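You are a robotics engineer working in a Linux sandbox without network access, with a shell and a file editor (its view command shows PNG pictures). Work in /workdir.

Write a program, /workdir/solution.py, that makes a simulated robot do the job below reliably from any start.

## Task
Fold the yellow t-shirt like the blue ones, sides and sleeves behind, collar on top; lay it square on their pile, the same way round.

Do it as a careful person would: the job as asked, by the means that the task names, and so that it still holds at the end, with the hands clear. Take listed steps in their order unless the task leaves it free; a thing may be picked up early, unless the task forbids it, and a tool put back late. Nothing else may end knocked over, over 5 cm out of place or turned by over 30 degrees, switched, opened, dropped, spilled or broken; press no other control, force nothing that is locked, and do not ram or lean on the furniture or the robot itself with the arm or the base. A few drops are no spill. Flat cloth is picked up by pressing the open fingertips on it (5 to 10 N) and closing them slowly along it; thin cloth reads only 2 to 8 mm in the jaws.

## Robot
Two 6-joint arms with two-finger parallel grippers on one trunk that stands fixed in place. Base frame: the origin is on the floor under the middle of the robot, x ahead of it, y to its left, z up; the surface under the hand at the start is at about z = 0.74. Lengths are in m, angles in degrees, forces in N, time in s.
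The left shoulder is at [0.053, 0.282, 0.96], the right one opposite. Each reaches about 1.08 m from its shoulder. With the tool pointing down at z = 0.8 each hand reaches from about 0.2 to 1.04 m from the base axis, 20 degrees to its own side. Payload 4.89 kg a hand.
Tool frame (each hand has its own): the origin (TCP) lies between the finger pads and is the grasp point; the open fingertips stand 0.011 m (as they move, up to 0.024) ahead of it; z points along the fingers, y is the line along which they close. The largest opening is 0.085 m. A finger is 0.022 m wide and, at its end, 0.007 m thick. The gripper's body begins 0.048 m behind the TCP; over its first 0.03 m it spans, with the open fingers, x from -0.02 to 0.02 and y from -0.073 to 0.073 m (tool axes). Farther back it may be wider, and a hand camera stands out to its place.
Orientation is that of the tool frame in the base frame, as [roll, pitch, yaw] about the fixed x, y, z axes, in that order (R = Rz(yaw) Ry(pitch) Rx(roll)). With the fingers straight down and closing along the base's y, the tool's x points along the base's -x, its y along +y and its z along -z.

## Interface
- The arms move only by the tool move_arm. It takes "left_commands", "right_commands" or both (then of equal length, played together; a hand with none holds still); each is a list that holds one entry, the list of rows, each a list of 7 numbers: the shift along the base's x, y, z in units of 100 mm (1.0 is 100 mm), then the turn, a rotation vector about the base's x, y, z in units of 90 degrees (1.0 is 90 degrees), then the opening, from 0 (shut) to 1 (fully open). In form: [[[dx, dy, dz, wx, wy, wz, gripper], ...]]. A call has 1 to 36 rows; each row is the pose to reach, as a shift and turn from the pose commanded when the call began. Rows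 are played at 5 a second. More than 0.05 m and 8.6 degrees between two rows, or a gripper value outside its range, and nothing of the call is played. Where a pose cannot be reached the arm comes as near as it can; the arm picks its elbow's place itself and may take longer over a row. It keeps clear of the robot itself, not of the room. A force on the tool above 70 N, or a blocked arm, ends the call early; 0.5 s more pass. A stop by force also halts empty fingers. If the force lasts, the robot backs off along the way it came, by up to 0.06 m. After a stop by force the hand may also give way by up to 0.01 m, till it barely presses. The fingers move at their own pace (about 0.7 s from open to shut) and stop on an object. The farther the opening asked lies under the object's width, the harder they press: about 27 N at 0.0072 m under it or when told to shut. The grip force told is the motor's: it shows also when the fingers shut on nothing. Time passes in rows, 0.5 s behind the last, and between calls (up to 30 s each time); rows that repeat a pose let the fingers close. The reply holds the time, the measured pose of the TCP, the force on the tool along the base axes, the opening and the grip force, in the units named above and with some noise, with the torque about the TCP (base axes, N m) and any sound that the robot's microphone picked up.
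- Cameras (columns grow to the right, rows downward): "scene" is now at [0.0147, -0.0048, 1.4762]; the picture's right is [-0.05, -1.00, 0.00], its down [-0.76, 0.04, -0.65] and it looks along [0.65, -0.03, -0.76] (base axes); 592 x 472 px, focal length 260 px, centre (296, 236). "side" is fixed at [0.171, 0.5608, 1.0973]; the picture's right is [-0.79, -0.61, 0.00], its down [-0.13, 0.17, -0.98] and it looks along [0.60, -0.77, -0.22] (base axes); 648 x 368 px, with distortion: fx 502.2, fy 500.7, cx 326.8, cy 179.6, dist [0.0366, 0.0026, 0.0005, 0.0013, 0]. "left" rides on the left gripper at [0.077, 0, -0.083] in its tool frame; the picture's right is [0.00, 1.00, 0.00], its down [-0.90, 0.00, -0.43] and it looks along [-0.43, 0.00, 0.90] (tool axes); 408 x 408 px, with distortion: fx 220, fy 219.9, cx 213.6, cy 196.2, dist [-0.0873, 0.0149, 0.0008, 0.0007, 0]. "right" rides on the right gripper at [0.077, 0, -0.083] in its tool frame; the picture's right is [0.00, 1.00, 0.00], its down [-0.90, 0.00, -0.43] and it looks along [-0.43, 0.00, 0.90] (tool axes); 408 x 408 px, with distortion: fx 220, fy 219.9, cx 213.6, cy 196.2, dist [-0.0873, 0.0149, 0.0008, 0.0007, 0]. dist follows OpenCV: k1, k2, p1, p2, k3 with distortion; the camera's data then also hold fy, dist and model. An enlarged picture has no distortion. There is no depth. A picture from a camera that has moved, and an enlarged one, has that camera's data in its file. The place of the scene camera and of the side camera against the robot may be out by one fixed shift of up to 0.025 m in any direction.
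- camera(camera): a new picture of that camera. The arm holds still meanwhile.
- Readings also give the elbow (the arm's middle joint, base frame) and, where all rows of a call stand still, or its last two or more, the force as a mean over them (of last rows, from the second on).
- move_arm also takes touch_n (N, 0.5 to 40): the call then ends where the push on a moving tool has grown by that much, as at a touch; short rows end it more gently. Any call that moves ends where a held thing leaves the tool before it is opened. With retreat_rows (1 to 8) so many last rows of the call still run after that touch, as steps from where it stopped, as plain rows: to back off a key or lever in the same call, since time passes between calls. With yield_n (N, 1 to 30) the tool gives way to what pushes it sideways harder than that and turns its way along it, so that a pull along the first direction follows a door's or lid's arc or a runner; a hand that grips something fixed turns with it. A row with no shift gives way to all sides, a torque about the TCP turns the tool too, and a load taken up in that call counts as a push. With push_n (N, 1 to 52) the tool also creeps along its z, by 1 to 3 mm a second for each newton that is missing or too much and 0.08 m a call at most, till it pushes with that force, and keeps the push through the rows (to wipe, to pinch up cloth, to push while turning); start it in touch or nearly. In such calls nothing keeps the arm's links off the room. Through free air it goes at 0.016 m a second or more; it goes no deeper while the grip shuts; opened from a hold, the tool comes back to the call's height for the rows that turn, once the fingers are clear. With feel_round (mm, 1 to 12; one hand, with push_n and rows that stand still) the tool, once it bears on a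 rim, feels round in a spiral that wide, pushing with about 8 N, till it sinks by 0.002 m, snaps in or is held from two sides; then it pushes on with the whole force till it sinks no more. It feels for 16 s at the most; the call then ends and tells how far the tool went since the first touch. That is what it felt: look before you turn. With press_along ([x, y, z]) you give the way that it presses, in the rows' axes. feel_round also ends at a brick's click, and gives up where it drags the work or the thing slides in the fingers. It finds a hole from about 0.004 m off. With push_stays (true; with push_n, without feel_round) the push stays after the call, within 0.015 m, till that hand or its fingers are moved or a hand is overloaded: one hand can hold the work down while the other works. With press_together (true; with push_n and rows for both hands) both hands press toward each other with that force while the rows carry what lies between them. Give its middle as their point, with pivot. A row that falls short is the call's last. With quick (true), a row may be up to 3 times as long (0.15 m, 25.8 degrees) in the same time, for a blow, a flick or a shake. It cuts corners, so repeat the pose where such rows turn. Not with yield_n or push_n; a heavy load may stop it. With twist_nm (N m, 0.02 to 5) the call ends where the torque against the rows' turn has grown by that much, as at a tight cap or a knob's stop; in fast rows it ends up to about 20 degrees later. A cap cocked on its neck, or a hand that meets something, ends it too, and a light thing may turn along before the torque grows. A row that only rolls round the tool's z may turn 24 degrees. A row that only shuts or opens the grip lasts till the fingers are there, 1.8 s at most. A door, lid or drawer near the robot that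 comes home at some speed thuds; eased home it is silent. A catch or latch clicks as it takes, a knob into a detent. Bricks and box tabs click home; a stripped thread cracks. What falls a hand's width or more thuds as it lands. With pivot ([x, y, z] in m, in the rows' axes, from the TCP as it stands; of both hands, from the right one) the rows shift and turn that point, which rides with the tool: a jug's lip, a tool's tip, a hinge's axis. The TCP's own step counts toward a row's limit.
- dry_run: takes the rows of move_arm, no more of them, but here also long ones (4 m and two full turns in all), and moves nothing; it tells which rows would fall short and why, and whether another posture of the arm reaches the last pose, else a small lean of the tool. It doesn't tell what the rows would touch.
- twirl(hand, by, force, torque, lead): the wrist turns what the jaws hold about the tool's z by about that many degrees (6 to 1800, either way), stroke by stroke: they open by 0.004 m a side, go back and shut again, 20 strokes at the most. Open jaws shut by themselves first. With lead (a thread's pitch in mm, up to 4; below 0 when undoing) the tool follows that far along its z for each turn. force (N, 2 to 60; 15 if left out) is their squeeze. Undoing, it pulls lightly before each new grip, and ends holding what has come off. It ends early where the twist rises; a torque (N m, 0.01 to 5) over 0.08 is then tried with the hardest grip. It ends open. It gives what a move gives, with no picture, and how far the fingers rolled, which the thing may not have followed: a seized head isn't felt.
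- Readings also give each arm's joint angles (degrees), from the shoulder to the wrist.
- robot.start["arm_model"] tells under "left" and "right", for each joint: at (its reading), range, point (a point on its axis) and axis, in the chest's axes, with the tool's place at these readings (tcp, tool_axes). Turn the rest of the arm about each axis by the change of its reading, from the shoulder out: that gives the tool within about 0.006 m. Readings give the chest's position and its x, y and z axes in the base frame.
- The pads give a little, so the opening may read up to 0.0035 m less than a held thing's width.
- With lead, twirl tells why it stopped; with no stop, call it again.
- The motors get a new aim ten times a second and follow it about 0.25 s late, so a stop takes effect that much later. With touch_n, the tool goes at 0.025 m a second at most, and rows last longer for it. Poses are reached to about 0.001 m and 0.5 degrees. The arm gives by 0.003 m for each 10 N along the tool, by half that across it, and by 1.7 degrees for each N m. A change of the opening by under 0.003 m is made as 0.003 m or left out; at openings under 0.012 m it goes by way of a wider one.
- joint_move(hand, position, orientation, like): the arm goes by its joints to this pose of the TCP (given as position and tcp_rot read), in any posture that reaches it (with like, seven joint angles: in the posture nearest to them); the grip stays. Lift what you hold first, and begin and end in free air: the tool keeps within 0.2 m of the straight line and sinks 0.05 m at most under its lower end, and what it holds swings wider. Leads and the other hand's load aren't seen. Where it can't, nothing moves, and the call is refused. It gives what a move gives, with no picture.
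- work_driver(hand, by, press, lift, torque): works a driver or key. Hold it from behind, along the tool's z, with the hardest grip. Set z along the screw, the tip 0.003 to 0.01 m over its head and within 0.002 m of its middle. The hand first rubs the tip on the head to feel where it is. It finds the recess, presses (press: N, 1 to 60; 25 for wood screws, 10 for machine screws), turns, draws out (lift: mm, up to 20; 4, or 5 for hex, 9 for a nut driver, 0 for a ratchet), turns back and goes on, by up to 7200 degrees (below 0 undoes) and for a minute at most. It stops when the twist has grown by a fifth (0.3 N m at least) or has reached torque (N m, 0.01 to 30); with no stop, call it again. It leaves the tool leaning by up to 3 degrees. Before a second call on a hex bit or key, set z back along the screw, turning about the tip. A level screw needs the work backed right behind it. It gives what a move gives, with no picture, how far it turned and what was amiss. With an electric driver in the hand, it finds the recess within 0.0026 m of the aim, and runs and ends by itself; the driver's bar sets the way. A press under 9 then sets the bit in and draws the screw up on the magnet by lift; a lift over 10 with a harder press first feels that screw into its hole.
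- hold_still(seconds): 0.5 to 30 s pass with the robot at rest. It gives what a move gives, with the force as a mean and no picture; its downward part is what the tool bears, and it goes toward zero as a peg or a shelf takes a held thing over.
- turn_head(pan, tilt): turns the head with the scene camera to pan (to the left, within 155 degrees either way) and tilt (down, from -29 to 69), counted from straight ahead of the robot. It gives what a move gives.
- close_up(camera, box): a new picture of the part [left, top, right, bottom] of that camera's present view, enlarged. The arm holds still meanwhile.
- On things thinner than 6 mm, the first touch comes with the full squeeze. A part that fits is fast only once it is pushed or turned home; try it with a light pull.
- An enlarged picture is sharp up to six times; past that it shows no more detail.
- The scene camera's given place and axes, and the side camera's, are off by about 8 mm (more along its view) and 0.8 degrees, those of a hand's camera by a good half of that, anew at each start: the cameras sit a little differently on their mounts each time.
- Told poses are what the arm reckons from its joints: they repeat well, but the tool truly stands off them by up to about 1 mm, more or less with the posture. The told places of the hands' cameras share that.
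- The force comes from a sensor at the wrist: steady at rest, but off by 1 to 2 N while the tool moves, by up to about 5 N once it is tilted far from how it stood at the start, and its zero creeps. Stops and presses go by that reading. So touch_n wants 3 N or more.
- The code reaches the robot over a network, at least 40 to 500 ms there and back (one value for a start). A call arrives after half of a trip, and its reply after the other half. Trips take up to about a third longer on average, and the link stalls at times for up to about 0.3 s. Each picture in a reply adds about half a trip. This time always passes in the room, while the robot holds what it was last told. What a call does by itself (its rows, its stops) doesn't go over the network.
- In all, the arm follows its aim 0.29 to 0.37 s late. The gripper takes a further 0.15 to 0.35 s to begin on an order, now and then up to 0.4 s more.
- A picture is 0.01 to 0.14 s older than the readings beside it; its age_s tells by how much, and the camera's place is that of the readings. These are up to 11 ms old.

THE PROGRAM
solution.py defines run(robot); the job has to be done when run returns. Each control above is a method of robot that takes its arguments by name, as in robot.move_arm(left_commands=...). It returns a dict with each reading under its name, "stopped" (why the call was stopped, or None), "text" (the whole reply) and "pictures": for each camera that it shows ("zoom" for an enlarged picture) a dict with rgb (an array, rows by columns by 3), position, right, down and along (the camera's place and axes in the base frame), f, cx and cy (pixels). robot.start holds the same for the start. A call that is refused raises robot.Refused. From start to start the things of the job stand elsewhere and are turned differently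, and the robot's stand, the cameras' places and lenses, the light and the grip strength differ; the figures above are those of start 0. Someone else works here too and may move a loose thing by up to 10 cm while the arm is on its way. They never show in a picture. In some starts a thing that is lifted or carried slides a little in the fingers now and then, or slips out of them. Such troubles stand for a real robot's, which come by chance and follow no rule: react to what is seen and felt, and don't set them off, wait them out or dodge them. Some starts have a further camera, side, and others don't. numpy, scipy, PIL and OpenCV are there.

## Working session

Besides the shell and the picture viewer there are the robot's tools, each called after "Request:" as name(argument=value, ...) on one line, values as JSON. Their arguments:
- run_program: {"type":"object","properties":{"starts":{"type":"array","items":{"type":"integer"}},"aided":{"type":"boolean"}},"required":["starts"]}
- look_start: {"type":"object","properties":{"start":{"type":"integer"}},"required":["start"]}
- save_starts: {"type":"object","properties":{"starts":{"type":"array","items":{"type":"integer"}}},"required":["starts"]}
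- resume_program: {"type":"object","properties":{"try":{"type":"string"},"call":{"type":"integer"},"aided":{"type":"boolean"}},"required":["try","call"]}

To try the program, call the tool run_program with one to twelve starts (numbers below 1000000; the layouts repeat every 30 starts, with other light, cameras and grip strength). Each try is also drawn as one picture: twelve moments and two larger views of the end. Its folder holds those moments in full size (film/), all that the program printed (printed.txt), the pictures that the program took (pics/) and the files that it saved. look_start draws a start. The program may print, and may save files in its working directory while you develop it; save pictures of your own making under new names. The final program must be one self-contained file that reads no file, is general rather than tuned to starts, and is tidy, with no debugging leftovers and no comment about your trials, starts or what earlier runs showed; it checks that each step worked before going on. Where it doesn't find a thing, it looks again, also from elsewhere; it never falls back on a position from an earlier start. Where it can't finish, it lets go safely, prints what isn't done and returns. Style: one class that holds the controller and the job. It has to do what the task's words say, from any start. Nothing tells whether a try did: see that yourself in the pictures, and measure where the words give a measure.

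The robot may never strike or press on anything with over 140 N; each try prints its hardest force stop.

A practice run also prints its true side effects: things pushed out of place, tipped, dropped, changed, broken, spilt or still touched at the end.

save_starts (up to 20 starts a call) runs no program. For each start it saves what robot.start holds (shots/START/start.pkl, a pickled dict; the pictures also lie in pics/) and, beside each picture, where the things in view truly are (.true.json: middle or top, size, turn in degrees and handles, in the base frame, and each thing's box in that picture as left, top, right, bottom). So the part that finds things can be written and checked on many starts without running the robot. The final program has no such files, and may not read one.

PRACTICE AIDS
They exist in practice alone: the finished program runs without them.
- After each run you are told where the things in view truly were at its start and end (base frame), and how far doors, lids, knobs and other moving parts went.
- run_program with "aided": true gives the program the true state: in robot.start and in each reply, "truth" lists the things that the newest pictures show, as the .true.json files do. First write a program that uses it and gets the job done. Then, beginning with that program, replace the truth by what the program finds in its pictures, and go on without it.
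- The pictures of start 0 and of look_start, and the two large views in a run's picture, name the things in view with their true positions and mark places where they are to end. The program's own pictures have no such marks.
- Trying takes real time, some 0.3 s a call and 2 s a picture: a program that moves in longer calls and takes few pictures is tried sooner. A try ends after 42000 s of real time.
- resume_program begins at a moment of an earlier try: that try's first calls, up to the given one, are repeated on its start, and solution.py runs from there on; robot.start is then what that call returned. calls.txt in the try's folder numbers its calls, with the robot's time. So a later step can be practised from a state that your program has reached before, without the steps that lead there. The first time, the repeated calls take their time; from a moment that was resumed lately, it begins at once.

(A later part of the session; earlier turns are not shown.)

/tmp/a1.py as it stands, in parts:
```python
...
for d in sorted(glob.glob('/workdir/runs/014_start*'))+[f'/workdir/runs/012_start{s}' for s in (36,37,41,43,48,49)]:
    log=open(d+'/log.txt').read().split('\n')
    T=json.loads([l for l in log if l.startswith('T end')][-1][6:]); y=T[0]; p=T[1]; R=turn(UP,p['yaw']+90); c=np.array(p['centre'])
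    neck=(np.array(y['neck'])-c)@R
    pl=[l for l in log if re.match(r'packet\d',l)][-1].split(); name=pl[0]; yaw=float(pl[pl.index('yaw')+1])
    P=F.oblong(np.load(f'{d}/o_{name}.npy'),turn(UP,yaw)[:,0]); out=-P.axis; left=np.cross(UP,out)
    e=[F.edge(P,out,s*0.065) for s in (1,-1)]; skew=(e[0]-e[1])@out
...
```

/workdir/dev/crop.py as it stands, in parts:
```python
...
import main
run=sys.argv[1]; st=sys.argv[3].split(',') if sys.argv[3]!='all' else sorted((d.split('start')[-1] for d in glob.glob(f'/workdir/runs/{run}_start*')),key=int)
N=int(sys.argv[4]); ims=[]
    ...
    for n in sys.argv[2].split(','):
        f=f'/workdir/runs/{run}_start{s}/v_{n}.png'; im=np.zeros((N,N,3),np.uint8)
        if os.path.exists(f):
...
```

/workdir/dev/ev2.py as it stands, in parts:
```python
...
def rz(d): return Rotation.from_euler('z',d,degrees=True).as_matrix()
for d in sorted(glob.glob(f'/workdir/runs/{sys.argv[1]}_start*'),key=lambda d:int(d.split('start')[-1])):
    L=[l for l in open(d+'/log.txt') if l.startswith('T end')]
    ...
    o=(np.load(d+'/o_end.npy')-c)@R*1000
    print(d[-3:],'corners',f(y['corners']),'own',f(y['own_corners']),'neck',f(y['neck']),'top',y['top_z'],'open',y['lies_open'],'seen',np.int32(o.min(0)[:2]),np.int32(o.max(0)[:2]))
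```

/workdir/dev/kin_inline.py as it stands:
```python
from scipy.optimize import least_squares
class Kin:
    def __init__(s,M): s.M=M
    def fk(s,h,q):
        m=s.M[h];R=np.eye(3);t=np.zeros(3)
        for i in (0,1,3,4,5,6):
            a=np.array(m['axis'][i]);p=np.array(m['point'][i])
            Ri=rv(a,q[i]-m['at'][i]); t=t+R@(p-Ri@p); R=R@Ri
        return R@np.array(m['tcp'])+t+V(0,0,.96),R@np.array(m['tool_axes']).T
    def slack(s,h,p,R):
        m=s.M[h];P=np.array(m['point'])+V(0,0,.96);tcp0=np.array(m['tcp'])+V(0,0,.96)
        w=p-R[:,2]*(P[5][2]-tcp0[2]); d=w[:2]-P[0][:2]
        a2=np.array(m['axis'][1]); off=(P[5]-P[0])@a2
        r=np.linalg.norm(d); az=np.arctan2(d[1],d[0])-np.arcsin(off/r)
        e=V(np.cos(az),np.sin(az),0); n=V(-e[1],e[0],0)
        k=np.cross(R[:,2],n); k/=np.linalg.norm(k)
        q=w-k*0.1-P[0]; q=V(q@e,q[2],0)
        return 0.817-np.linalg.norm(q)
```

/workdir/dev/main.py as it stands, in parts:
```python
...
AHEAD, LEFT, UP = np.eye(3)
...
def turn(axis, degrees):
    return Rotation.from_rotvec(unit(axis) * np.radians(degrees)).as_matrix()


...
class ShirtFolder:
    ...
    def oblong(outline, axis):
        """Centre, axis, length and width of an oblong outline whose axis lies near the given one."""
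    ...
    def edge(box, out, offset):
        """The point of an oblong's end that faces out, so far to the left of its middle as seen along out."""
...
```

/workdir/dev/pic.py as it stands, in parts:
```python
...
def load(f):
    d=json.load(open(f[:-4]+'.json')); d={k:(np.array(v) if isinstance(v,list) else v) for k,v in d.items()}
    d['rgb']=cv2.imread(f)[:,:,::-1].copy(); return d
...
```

View /workdir/dev/m.png

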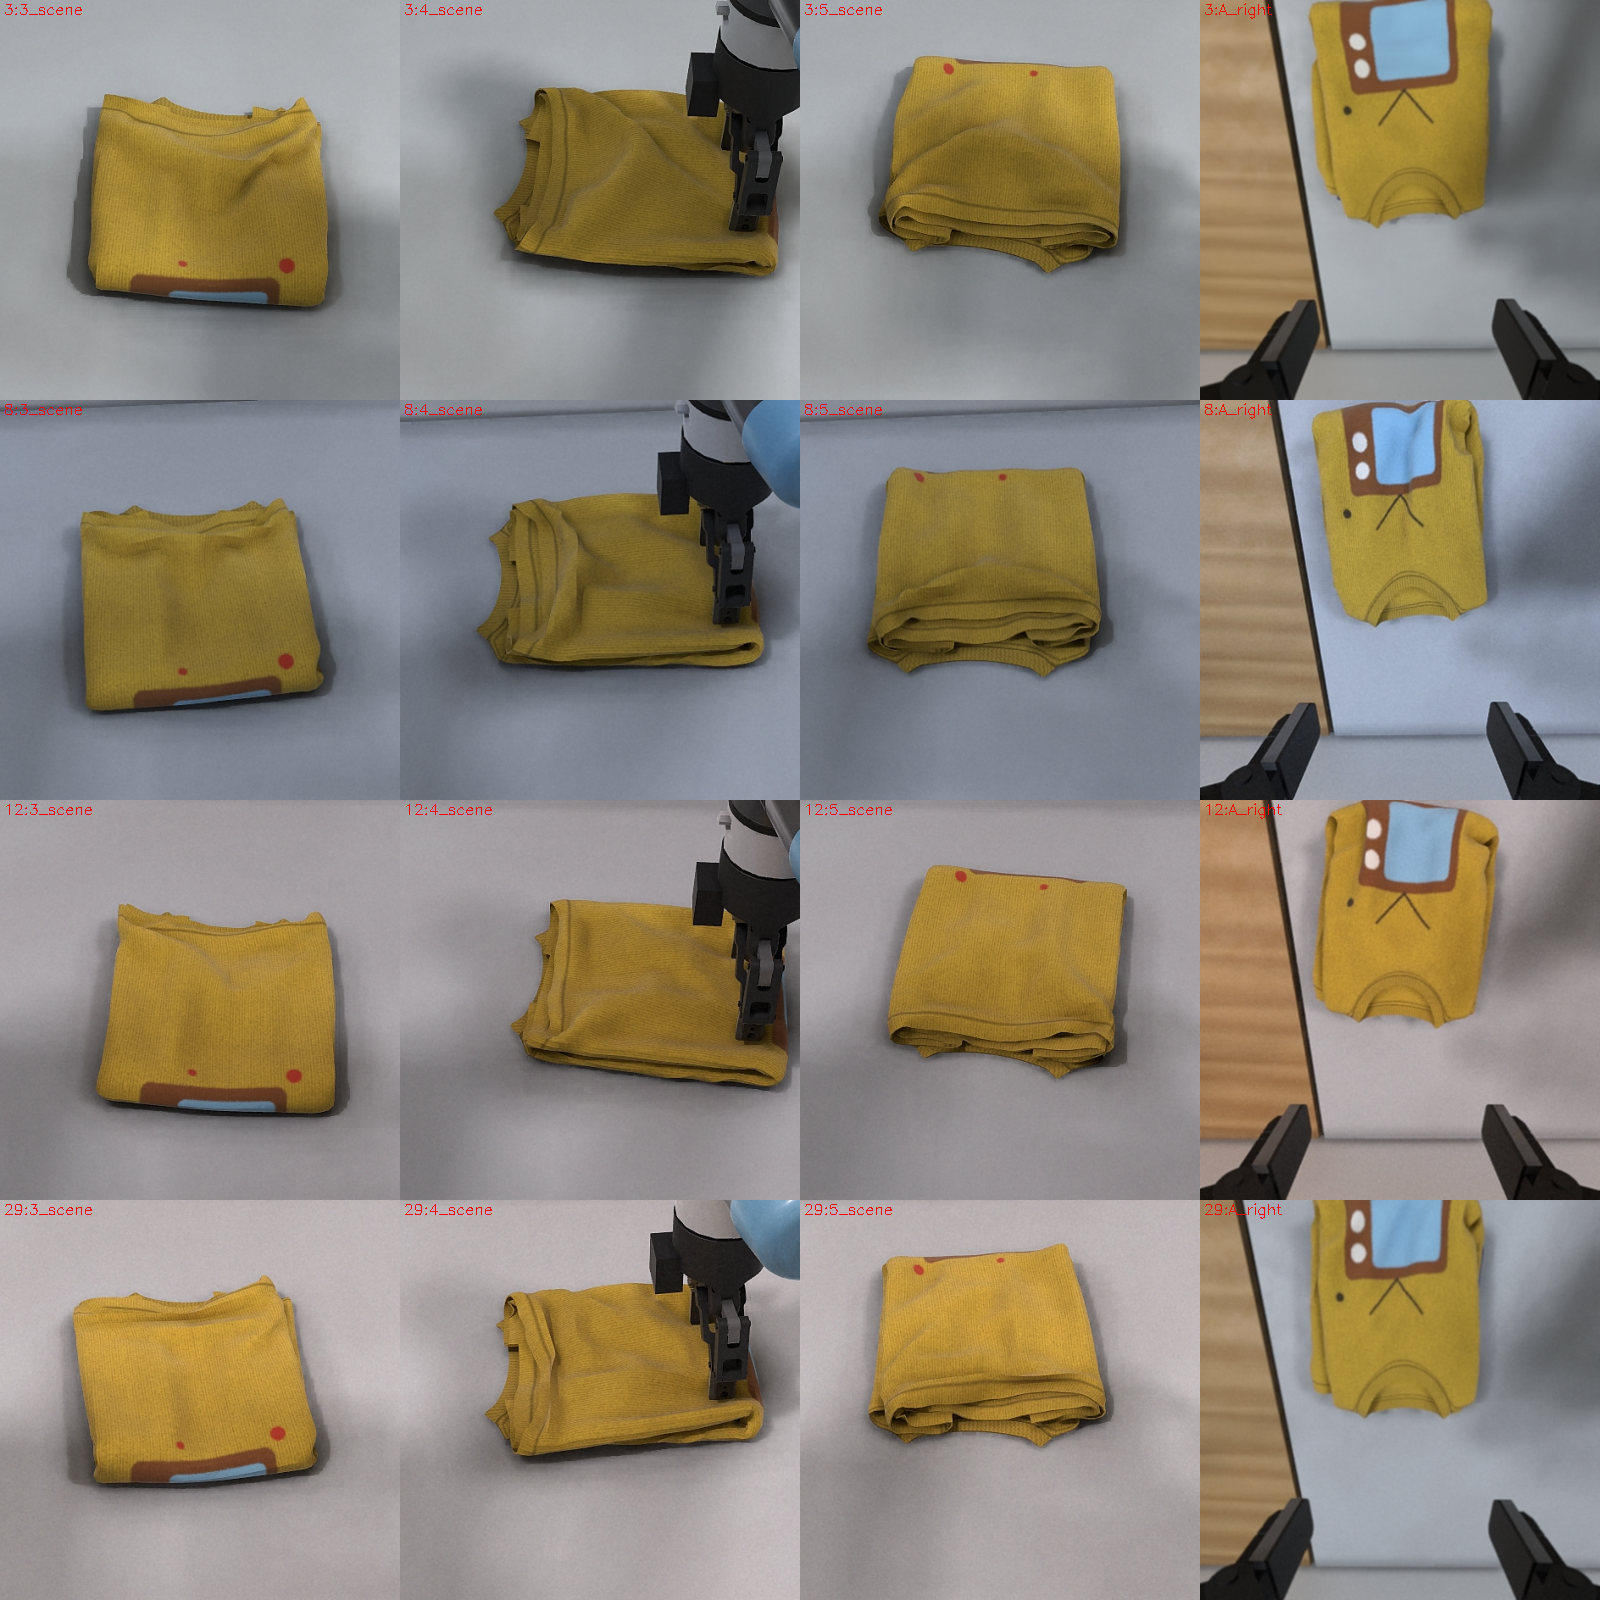

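```bash
cd /workdir; cat > dev/ev3.py <<'E'
import sys,glob,json,re,numpy as np;sys.path[:0]=['/workdir/dev']
from main import *
F=ShirtFolder
for d in sorted(glob.glob(f'/workdir/runs/{sys.argv[1]}_start*'),key=lambda d:int(d.split('start')[-1])):
    log=open(d+'/log.txt').read().split('\n'); out=[]
    for pl in [l for l in log if re.match(r'packet\d',l)][1:]:
        pl=pl.split(); name=pl[0]; yaw=float(pl[pl.index('yaw')+1])
        P=F.oblong(np.load(f'{d}/o_{name}.npy'),turn(UP,yaw)[:,0]); o=-P.axis
        e=[F.edge(P,o,s*0.065) for s in (1,-1)]; skew=(e[0]-e[1])@o
        t=json.loads([l for l in log if l.startswith('T '+name)][-1].split(' ',2)[2])[0]
        hem=(np.array(t['own_corners'][:2])-P.centre); nk=np.array(t['neck'])-P.centre
        out.append('yaw %4.0f L %3.0f W %3.0f sp %3.0f skew %5.1f hem-neck %5.1f hemw %3.0f gap %3.0f top %3.0f'%(yaw,P.length*1000,P.width*1000,P.span*1000,skew*1000,(hem.mean(0)-nk)@P.across*1000,abs((hem[0]-hem[1])@P.across)*1000,(nk-hem.mean(0))@P.axis*1000,t['top_z']*1000-740))
    print(d[-3:],log[0][7:90]); print('    ',' | '.join(out))
E
python dev/ev3.py 014; python /tmp/a1.py; for s in 0 1 2 3 8 9 11 12 14 15 22 29; do python - <<E
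import re,ast,numpy as np
L=[l for l in open('/workdir/runs/010_start$s/log.txt')]
T=[ast.literal_eval(l) for l in L if l.startswith('{')]
A=[np.array([float(x) for x in re.findall(r'-?\d+\.\d*(?:e-?\d+)?',l.split('[')[1])]) for l in L if l.startswith('packet L')]
o=[]
for t,a in zip(T[-3:-1],A):
    v=np.cross([0,0,1],-a); hem=np.array(t['own_corners'][:2]); o.append('hem-neck %5.1f hemw %3.0f'%((hem.mean(0)-t['neck'])@v*1000,abs((hem[0]-hem[1])@v)*1000))
print($s,L[0].strip(),o)
E
done
```

```text
t64 4 {}
     yaw    2 L 230 W 187 sp 190 skew   0.0 hem-neck  -5.6 hemw  62 gap  17 top  36 | yaw -176 L 230 W 185 sp 189 skew   3.0 hem-neck  -3.2 hemw  61 gap  16 top  38
t65 5 {}
     yaw   -2 L 234 W 193 sp 196 skew  -0.8 hem-neck -12.6 hemw  79 gap  26 top  40 | yaw -176 L 234 W 193 sp 197 skew   2.8 hem-neck  -9.1 hemw  72 gap  26 top  38
t66 6 {}
     yaw    6 L 230 W 194 sp 197 skew  -3.4 hem-neck -11.6 hemw  68 gap  14 top  37 | yaw -164 L 230 W 192 sp 196 skew  -2.6 hem-neck -10.8 hemw  66 gap  15 top  32
t69 9 {'HEM_ALLOWANCE': 0.001, 'SLEEVE_ALLOWANCE': 0.007}
     yaw   -2 L 230 W 183 sp 186 skew  -1.6 hem-neck  -1.2 hemw  55 gap  18 top  35 | yaw -177 L 229 W 181 sp 184 skew  -2.0 hem-neck  -0.5 hemw  53 gap  18 top  33
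t70 10 {}
     yaw    8 L 234 W 189 sp 192 skew   1.0 hem-neck  -4.8 hemw  61 gap  22 top  32 | yaw -172 L 236 W 187 sp 190 skew   1.5 hem-neck  -1.8 hemw  63 gap  23 top  34
t71 11 {'HALF_ALLOWANCE': 0.014}
     yaw    4 L 238 W 186 sp 189 skew   0.5 hem-neck  -7.4 hemw  61 gap  31 top  36 | yaw -166 L 238 W 186 sp 188 skew   1.6 hem-neck  -5.6 hemw  61 gap  30 top  35
t73 13 {}
     yaw    4 L 229 W 188 sp 192 skew  -6.7 hem-neck   8.7 hemw  67 gap  18 top  35 | yaw -172 L 231 W 186 sp 189 skew  -4.8 hem-neck   9.1 hemw  67 gap  18 top  33
t77 17 {'HALF_ALLOWANCE': 0.014}
     yaw   -6 L 233 W 187 sp 190 skew  -5.8 hem-neck   2.3 hemw  65 gap  22 top  38 | yaw -168 L 234 W 184 sp 187 skew  -6.5 hem-neck   3.4 hemw  63 gap  22 top  36
t79 19 {}
     yaw    3 L 233 W 189 sp 195 skew  -2.0 hem-neck  -2.5 hemw  63 gap  18 top  34 | yaw -171 L 234 W 187 sp 193 skew  -2.2 hem-neck  -1.5 hemw  60 gap  17 top  31
t80 20 {'HEM_ALLOWANCE': 0.001, 'SLEEVE_ALLOWANCE': 0.007}
     yaw   -4 L 230 W 180 sp 183 skew  -4.3 hem-neck  -0.3 hemw  52 gap  17 top  39 | yaw -174 L 231 W 178 sp 181 skew  -2.9 hem-neck   0.3 hemw  53 gap  18 top  35
t83 23 {}
     yaw   -1 L 230 W 191 sp 196 skew  -1.6 hem-neck   7.8 hemw  72 gap  16 top  37 | yaw -172 L 231 W 188 sp 193 skew  -0.1 hem-neck  10.3 hemw  74 gap  17 top  34
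t88 28 {}
     yaw   -8 L 230 W 192 sp 196 skew  -9.2 hem-neck  11.5 hemw  69 gap  16 top  37 | yaw -179 L 230 W 187 sp 192 skew  -6.7 hem-neck  12.8 hemw  69 gap  16 top  33
64 neck y -12 | fold skew  3.0 true neck off -0.0 tips mid -1.4 tips skew  4.5 hands skew  4.5 ['0.008', '0.0077'] way [70, 15, 33] swing -5
65 neck y -11 | fold skew  2.8 true neck off -2.1 tips mid -5.0 tips skew  7.6 hands skew  2.6 ['0.0065', '0.0077'] way [40, 0, 40] swing 2
66 neck y   6 | fold skew -2.6 true neck off -6.4 tips mid -5.4 tips skew  3.3 hands skew -2.8 ['0.0076', '0.0076'] way [40, 0, 40] swing -6
69 neck y  -0 | fold skew -2.0 true neck off  0.7 tips mid  4.3 tips skew  4.6 hands skew -1.9 ['0.0067', '0.0079'] way [40, 0, 33] swing -4
70 neck y -12 | fold skew  1.5 true neck off  2.1 tips mid  2.0 tips skew  6.7 hands skew  2.2 ['0.0064', '0.008'] way [55, 10, 26] swing -1
71 neck y -13 | fold skew  1.6 true neck off  0.6 tips mid  0.5 tips skew  6.0 hands skew  1.6 ['0.0072', '0.0076'] way [40, 0, 40] swing -6
73 neck y  10 | fold skew -4.8 true neck off  4.9 tips mid  3.3 tips skew  2.6 hands skew -4.3 ['0.0071', '0.0067'] way [70, 10, 40] swing -6
77 neck y   6 | fold skew -6.5 true neck off  1.5 tips mid  0.5 tips skew  2.8 hands skew -3.5 ['0.0068', '0.0068'] way [40, 0, 26] swing -7
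79 neck y  -8 | fold skew -2.2 true neck off -1.4 tips mid -0.3 tips skew  6.5 hands skew -2.6 ['0.0067', '0.0063'] way [70, 20, 40] swing -9
80 neck y  11 | fold skew -2.9 true neck off  2.0 tips mid  0.4 tips skew  5.4 hands skew -3.2 ['0.0078', '0.007'] way [55, 5, 33] swing -7
83 neck y -13 | fold skew -0.1 true neck off  3.5 tips mid  3.6 tips skew  3.5 hands skew  3.3 ['0.0072', '0.0072'] way [70, 10, 33] swing -1
88 neck y   9 | fold skew -6.7 true neck off  6.9 tips mid  8.4 tips skew  4.0 hands skew -5.5 ['0.0079', '0.0067'] way [70, 0, 26] swing -7
36 neck y -12 | fold skew -0.5 true neck off -10.7 tips mid -9.0 tips skew  2.0 hands skew -0.4 ['0.007', '0.007'] way [40, 0, 35] swing 14
37 neck y -11 | fold skew -1.7 true neck off -1.9 tips mid -0.2 tips skew  4.2 hands skew -2.7 ['0.0065', '0.0068'] way [70, 0, 35] swing 14
41 neck y  -4 | fold skew -0.2 true neck off -9.1 tips mid -7.4 tips skew  5.3 hands skew  2.0 ['0.0075', '0.0072'] way [25, 0, 35] swing 6
43 neck y  14 | fold skew -0.8 true neck off  8.2 tips mid  9.6 tips skew  3.0 hands skew -3.6 ['0.008', '0.0072'] way [40, 30, 15] swing 6
48 neck y  -0 | fold skew -4.4 true neck off  1.1 tips mid  0.5 tips skew  2.6 hands skew -3.8 ['0.0082', '0.0071'] way [40, 0, 35] swing 5
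49 neck y   2 | fold skew  2.0 true neck off  5.4 tips mid  7.1 tips skew  7.7 hands skew  3.1 ['0.0085', '0.0082'] way [70, 25, 35] swing 10
0 (35, 0.55, ('u', 5), (45, 30)) ['hem-neck  -4.4 hemw  71', 'hem-neck  -4.5 hemw  71']
1 (35, 0.75, ('v', 5), (45, 0)) ['hem-neck  16.0 hemw  78', 'hem-neck  15.9 hemw  79']
2 (20, 0.55, ('u', 10), (60, 30)) ['hem-neck  21.1 hemw  75', 'hem-neck  20.0 hemw  68']
3 (20, 0.75, ('t', 5), (0, 0)) ['hem-neck  10.0 hemw  93', 'hem-neck  10.4 hemw  94']
8 (35, 0.55, ('t', 8), (45, 30)) ['hem-neck  10.0 hemw  76', 'hem-neck  10.4 hemw  77']
9 (20, 0.75, ('u', 3), (45, 30)) ['hem-neck   2.2 hemw  70', 'hem-neck   0.7 hemw  67']
11 (10, 0.75, ('v', 10), (0, 0)) ['hem-neck   6.6 hemw  79', 'hem-neck   6.2 hemw  77']
12 (35, 0.75, ('t', 3), (30, 30)) ['hem-neck   3.6 hemw  77', 'hem-neck   3.8 hemw  78']
14 (35, 0.9, ('u', 5), (0, 0)) ['hem-neck   4.5 hemw  73', 'hem-neck   4.0 hemw  71']
15 (20, 0.9, ('v', 3), (45, 30)) ['hem-neck  20.9 hemw  69', 'hem-neck  22.0 hemw  69']
22 (35, 0.55, ('u', 15), (60, 30)) ['hem-neck   5.0 hemw  82', 'hem-neck   6.1 hemw  76']
29 (10, 0.55, ('t', 5), (45, 30)) ['hem-neck  16.9 hemw  78', 'hem-neck  17.5 hemw  79']
```

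```bash
cd /workdir; ls runs/014_start71 runs/014_start71/film | head -80; cat > /tmp/m2.py <<'E'
import cv2,numpy as np,sys,glob,os
run,names,starts,w,cols=sys.argv[1:6]; w=int(w); cols=int(cols); ims=[]
st=starts.split(',') if starts!='all' else sorted((d.split('start')[-1] for d in glob.glob(f'/workdir/runs/{run}_start*')),key=int)
for s in st:
    for n in names.split(','):
        f=f'/workdir/runs/{run}_start{s}/v_{n}.png'
        if not os.path.exists(f): continue
        a=cv2.imread(f); h=int(w*0.7); k=min(w/a.shape[1],h/a.shape[0]); a=cv2.resize(a,None,fx=k,fy=k,interpolation=cv2.INTER_AREA)
        b=np.zeros((h,w,3),np.uint8); b[:min(h,a.shape[0]),:min(w,a.shape[1])]=a[:h,:w]; cv2.putText(b,f'{s}:{n}',(3,14),0,0.5,(0,0,255),1); ims.append(b)
while len(ims)%cols: ims.append(ims[0]*0)
cv2.imwrite('/workdir/dev/m.png',np.vstack([np.hstack(ims[i:i+cols]) for i in range(0,len(ims),cols)]))
E
python /tmp/m2.py 014 hang,moved6 all 450 4
```

```text
runs/014_start71:
calls.txt
film
film.png
log.txt
o_end.npy
o_packet1.npy
o_packet2.npy
o_packet3.npy
o_pile1.npy
o_pile2.npy
o_pile3.npy
o_track1.npy
o_track2.npy
o_track3.npy
o_track4.npy
pics
printed.txt
solution.py
v_end.json
v_end.png
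v_ends.json
v_ends.png
v_hang.json
v_hang.png
v_laid.json
v_laid.png
v_laids.json
v_laids.png
v_moved1.json
v_moved1.png
v_moved2.json
v_moved2.png
v_moved3.json
v_moved3.png
v_moved4.json
v_moved4.png
v_moved5.json
v_moved5.png
v_moved6.json
v_moved6.png
v_packet1.json
v_packet1.png
v_packet1s.json
v_packet1s.png
v_packet2.json
v_packet2.png
v_packet2s.json
v_packet2s.png
v_packet3.json
v_packet3.png
v_packet3s.json
v_packet3s.png
v_pile1.json
v_pile1.png
v_pile2.json
v_pile2.png
v_pile3.json
v_pile3.png
v_track1.json
v_track1.png
v_track2.json
v_track2.png
v_track3.json
v_track3.png
v_track4.json
v_track4.png

runs/014_start71/film:
00_0s.png
01_11s.png
02_25s.png
03_39s.png
04_56s.png
05_77s.png
06_88s.png
07_105s.png
08_121s.png
09_138s.png
10_156s.png
```

View /workdir/dev/m.png

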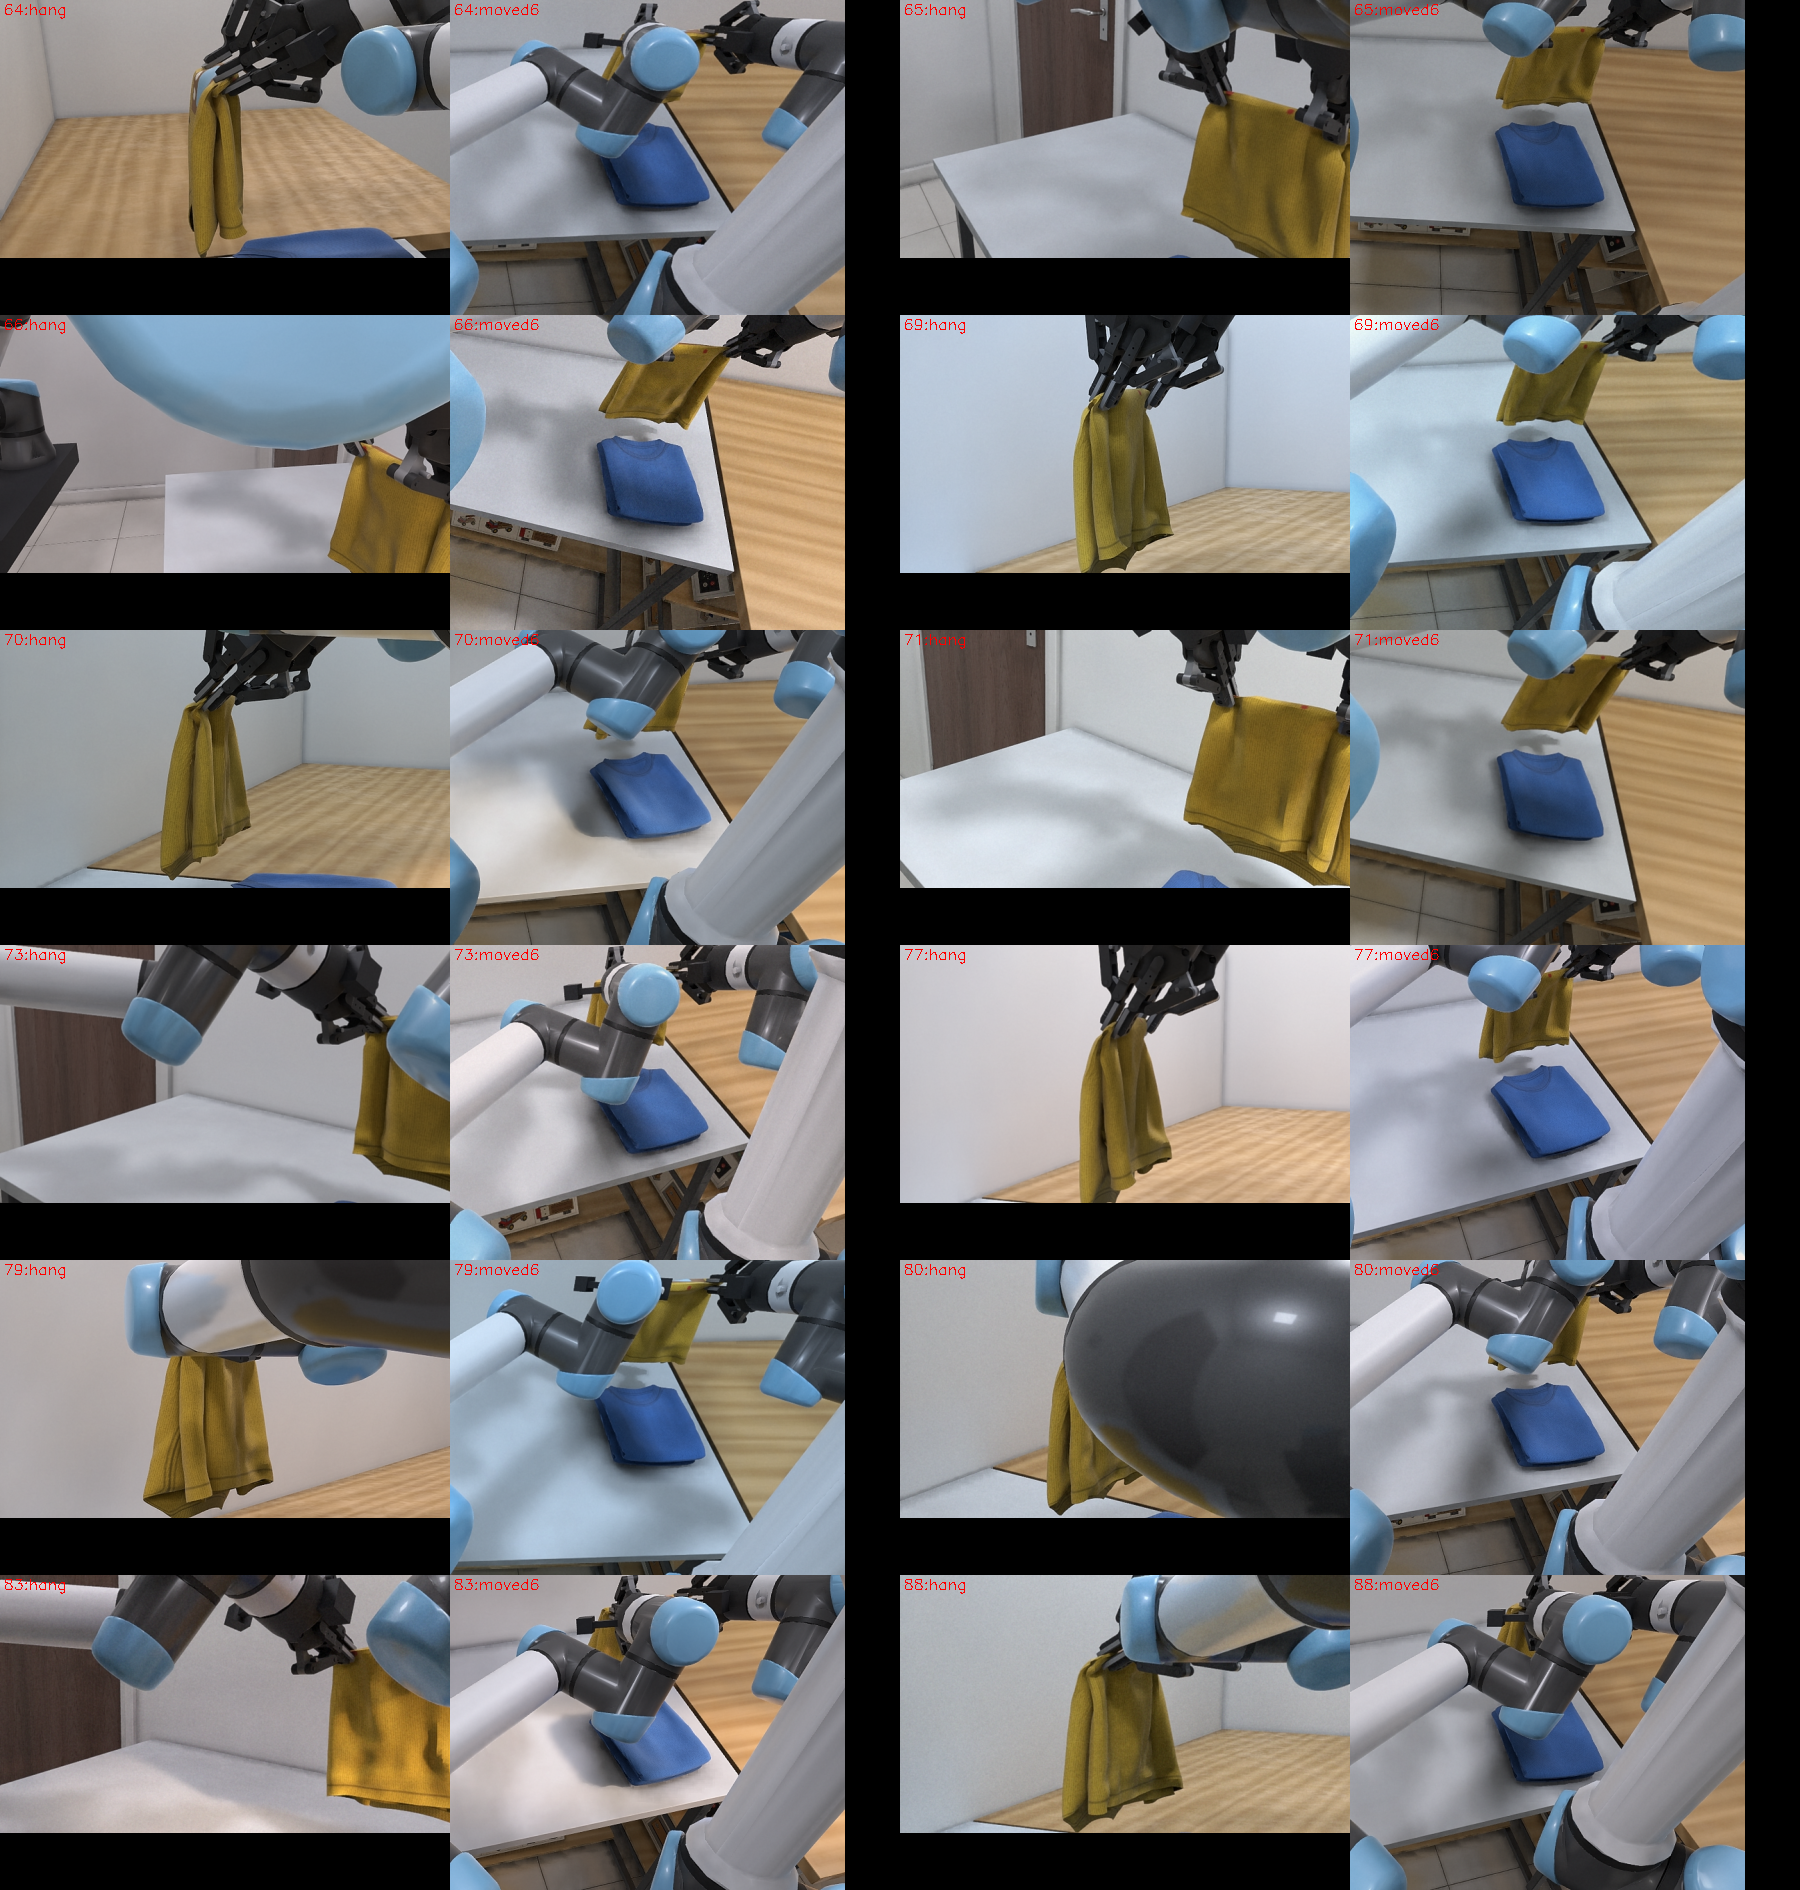

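```bash
cd /workdir; cat dev/fake2.py; python - <<'E'
import pickle,glob
s=pickle.load(open(sorted(glob.glob('/workdir/shots/*/start.pkl'))[0],'rb')); print(s['arm_model']['right']['range'],s['arm_model']['right']['at'])
E
```

```text
"""stand-in with a geometric cloth and a crude renderer; checks code paths, row limits, reach, perception logic"""
import sys,pickle,json,os,time,numpy as np,cv2,importlib;sys.path[:0]=['/workdir','/workdir/dev']
from lib import *
exec(open('/workdir/dev/kin_inline.py').read()); exec(open('/workdir/dev/lay.py').read())
def fill(poly,res):
    poly=np.array(poly); lo=poly.min(0); im=np.zeros(((np.ptp(poly,axis=0)/res).astype(int)+2)[::-1],np.uint8)
    cv2.fillPoly(im,[np.int32((poly-lo)/res*16)],1,shift=4); v,u=np.nonzero(im); return np.column_stack([u*res+lo[0],v*res+lo[1],0*u])
H=[(0,.1665),(.262,.1665),(.247,.203),(.34,.255),(.448,.053),(.4345,.02)]
SH=fill(H+[(u,-v) for u,v in H[::-1]],0.0015)
H=[(-.1145,.0945),(.09,.0945),(.1145,.053),(.101,.02)]; BL=fill(H+[(u,-v) for u,v in H[::-1]],0.0015)
class Fake:
    class Refused(Exception): pass
    def __init__(s,n,events=()):
        s.start=pickle.load(open(f'/workdir/shots/{n%30}/start.pkl','rb')); rng=np.random.default_rng(n); s.K=Kin(s.start['arm_model'])
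        s.st={k:v for k,v in s.start.items() if k!='pictures'}; s.rows=s.calls=s.pics=s.drys=0; s.events=dict(events)
        o,yaw,pc,py=LAY[n%30]; s.cloth=SH@rz(yaw).T+V(o[0],o[1],.742); s.pc=V(pc[0],pc[1],0); s.py=py+90
        s.err={'scene':np.r_[rng.normal(0,.012,3),rng.normal(0,.008,3)],'right':np.r_[rng.normal(0,.003,3),rng.normal(0,.005,3)]}
        p=s.start['pictures']['right']; R=s.R('right'); s.rel=((p['position']-s.st['right_position'])@R,R.T@np.column_stack([p['right'],p['down'],p['along']]))
        s.held={}; s.pinches=0
    def R(s,h): return Rot.from_euler('xyz',s.st[h+'_tcp_rot'],degrees=True).as_matrix()
    def tip(s,h): return np.array(s.st[h+'_position'])+0.024*s.R(h)[:,2]
    def poses(s,kw):
        out={}
        for h in('left','right'):
            if h+'_commands' in kw:
                r=np.array(kw[h+'_commands'][0]); assert len(r)<=36 and r[:,6].min()>=0 and r[:,6].max()<=1,r
                out[h]=[(np.array(s.st[h+'_position'])+x[:3]*.1,Rot.from_rotvec(x[3:6]*np.pi/2).as_matrix()@s.R(h),x[6]) for x in r]
        assert len({len(v) for v in out.values()})==1
        return out
    def move_arm(s,**kw):
        s.st=dict(s.st,stopped=None); s.calls+=1; P=s.poses(kw); rel={}
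        for h,path in P.items():
            p0,R0=np.array(s.st[h+'_position']),s.R(h); pp,RR=p0,R0
            for p,R,g in path:
                d=np.linalg.norm(p-pp); a=np.degrees(Rot.from_matrix(R@RR.T).magnitude()); sl=s.K.slack(h,p,R)
                if d>0.05 or a>8.6 or sl<0:
                    import traceback; print('LIMIT',h,round(d,3),round(a,1),round(sl,3),[(f.name,f.lineno) for f in traceback.extract_stack()[-4:-1]])
                pp,RR=p,R
                if h in s.held:
                    if g>0: rel[h]=s.held.pop(h)
                    else: s.held[h].append(p+0.024*R[:,2])
            p=p.copy()
            if 'push_n' in kw: p[2]=0.741-0.024*R[2,2]
            if 'touch_n' in kw and np.linalg.norm((p-s.pc)[:2])<.09: p[2]=0.806; s.st['stopped']='touch'
            if 'push_n' in kw and g==1: s.cloth=(s.cloth-p0*V(1,1,0))@rz(np.degrees(Rot.from_matrix(R@R0.T).as_rotvec()[2])).T+p*V(1,1,0)
            s.st[h+'_position']=p.tolist(); s.st[h+'_tcp_rot']=Rot.from_matrix(R).as_euler('xyz',degrees=True).tolist()
            s.st[h+'_ft_force']=[0,0,kw.get('push_n',0)]
            if 'push_n' in kw and g==0 and np.linalg.norm((s.cloth-s.tip(h))[:,:2],axis=1).min()<.003: s.held[h]=[s.tip(h)]
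            s.st[h+'_grip_width']=0.003 if h in s.held else g*0.085
        if rel: s.drop(rel)
        if 'push_n' in kw and g==0: s.pinches+=1
        for k in list(s.events):
            if k[0]=='shirt' and s.pinches==k[1] and 'push_n' not in kw and not s.held and max(s.tip(h)[2] for h in P)<.82 and len(P)==2 and not rel:
                d=s.events.pop(k); c=s.cloth.mean(0); s.cloth=(s.cloth-c)@rz(d[2]).T+c+V(d[0],d[1],0)
            if k[0]=='pile' and s.pinches==k[1]: d=s.events.pop(k); s.pc+=V(d[0],d[1],0); s.py+=d[2]
        n=len(path); s.rows+=n; s.st['time_s']+=n*0.2+1
        return s.st
    def drop(s,rel):
        A=np.array([np.array(v)[0] for v in rel.values()]); B=np.array([v[-1] for v in rel.values()]); M=np.mean([v for v in rel.values()],0)
        if len(M)<3: return
        if M[:,2].max()>0.97 and B[0,2]>0.78:
            e0,e1=A[0]-A[1],B[0]-B[1]; R=rz(np.degrees(np.arctan2(e1[1],e1[0])-np.arctan2(e0[1],e0[0])))@rv(e0*V(1,1,0),180)
            s.cloth=(s.cloth-A.mean(0))@R.T+B.mean(0); s.cloth[:,2]=0.792; return
        k=M[:,2].argmax(); m=(M[k]-M[-1])*V(1,1,0); m/=np.linalg.norm(m); line=M[len(M)-(9 if abs(m[1])>.7 else 11)]@m
        drag=2*line-(M[0]+M[-1])@m; s.cloth+=m*drag; line-=0.005; d=s.cloth@m-line; f=d>0
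        s.cloth[f]-=2*d[f,None]*m; s.cloth[f,2]+=0.005
    def dry_run(s,**kw):
        s.drys+=1; return {'text':'every row is in reach' if min(s.K.slack(h,p,R) for h,q in s.poses(kw).items() for p,R,g in q)>0 else 'no'}
    def hold_still(s,seconds): s.st['time_s']+=seconds; return s.st
    def render(s,name,pic):
        s.pics+=1; A=np.column_stack([pic['right'],pic['down'],pic['along']]); e=s.err[name]; B=A@Rot.from_rotvec(e[3:]).as_matrix()
        true=dict(pic,position=pic['position']+A@e[:3],right=B[:,0],down=B[:,1],along=B[:,2]); im=np.full_like(pic['rgb'],180); h,w=im.shape[:2]
        pile=np.vstack([BL@rz(s.py).T+s.pc+V(0,0,z) for z in(.742,.752,.763,.775)])
        for P,c in((pile,(50,85,140)),(s.cloth,(190,155,60))):
            uv=project(true,P[(P-true['position'])@true['along']>0.6*np.linalg.norm(P-true['position'],axis=1)]); uv=np.floor(uv).astype(int); uv=uv[(uv>=0).all(1)&(uv<(w,h)).all(1)]
            m=np.zeros((h,w),np.uint8); m[uv[:,1],uv[:,0]]=1; im[cv2.morphologyEx(m,cv2.MORPH_CLOSE,np.ones((3,3)))>0]=c
        return dict(pic,rgb=im)
    def camera(s,camera):
        pic=dict(s.start['pictures'][camera])
        if camera=='right': R=s.R('right'); A=R@s.rel[1]; pic.update(position=s.st['right_position']+R@s.rel[0],right=A[:,0],down=A[:,1],along=A[:,2])
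        return {**s.st,'pictures':{camera:s.render(camera,pic)}}
    def close_up(s,camera,box):
        pic=dict(s.start['pictures'][camera]); k=pic['rgb'].shape[1]/(box[2]-box[0]); pic.pop('dist',0); pic.pop('fy',0)
        pic.update(f=pic['f']*k,cx=(pic['cx']-box[0])*k,cy=(pic['cy']-box[1])*k)
        return {**s.st,'pictures':{'zoom':s.render(camera,pic)}}
if __name__=='__main__':
    import solution; os.makedirs('/tmp/f',exist_ok=True); os.chdir('/tmp/f'); ev=eval(os.environ.get('EV','{}'))
    for n in sys.argv[1:]:
        t=time.time(); f=Fake(int(n),ev); solution.run(f); c=(f.cloth-f.pc)@rz(f.py)
        print(n,'rows',f.rows,'calls',f.calls,'pics',f.pics,'dry',f.drys,'t %.0f'%f.st['time_s'],'cpu %.0f'%(time.time()-t),c.min(0)[:2].round(3),c.max(0)[:2].round(3))
[[-170.0, 170.0], [-95.0, 112.0], [0.0, 0.0], [2.0, 164.0], [-66.0, 273.0], [-170.0, 170.0], [-175.0, 175.0]] [2.67, 3.29, 0.0, 105.71, 109.03, 90.01, 2.68]
```

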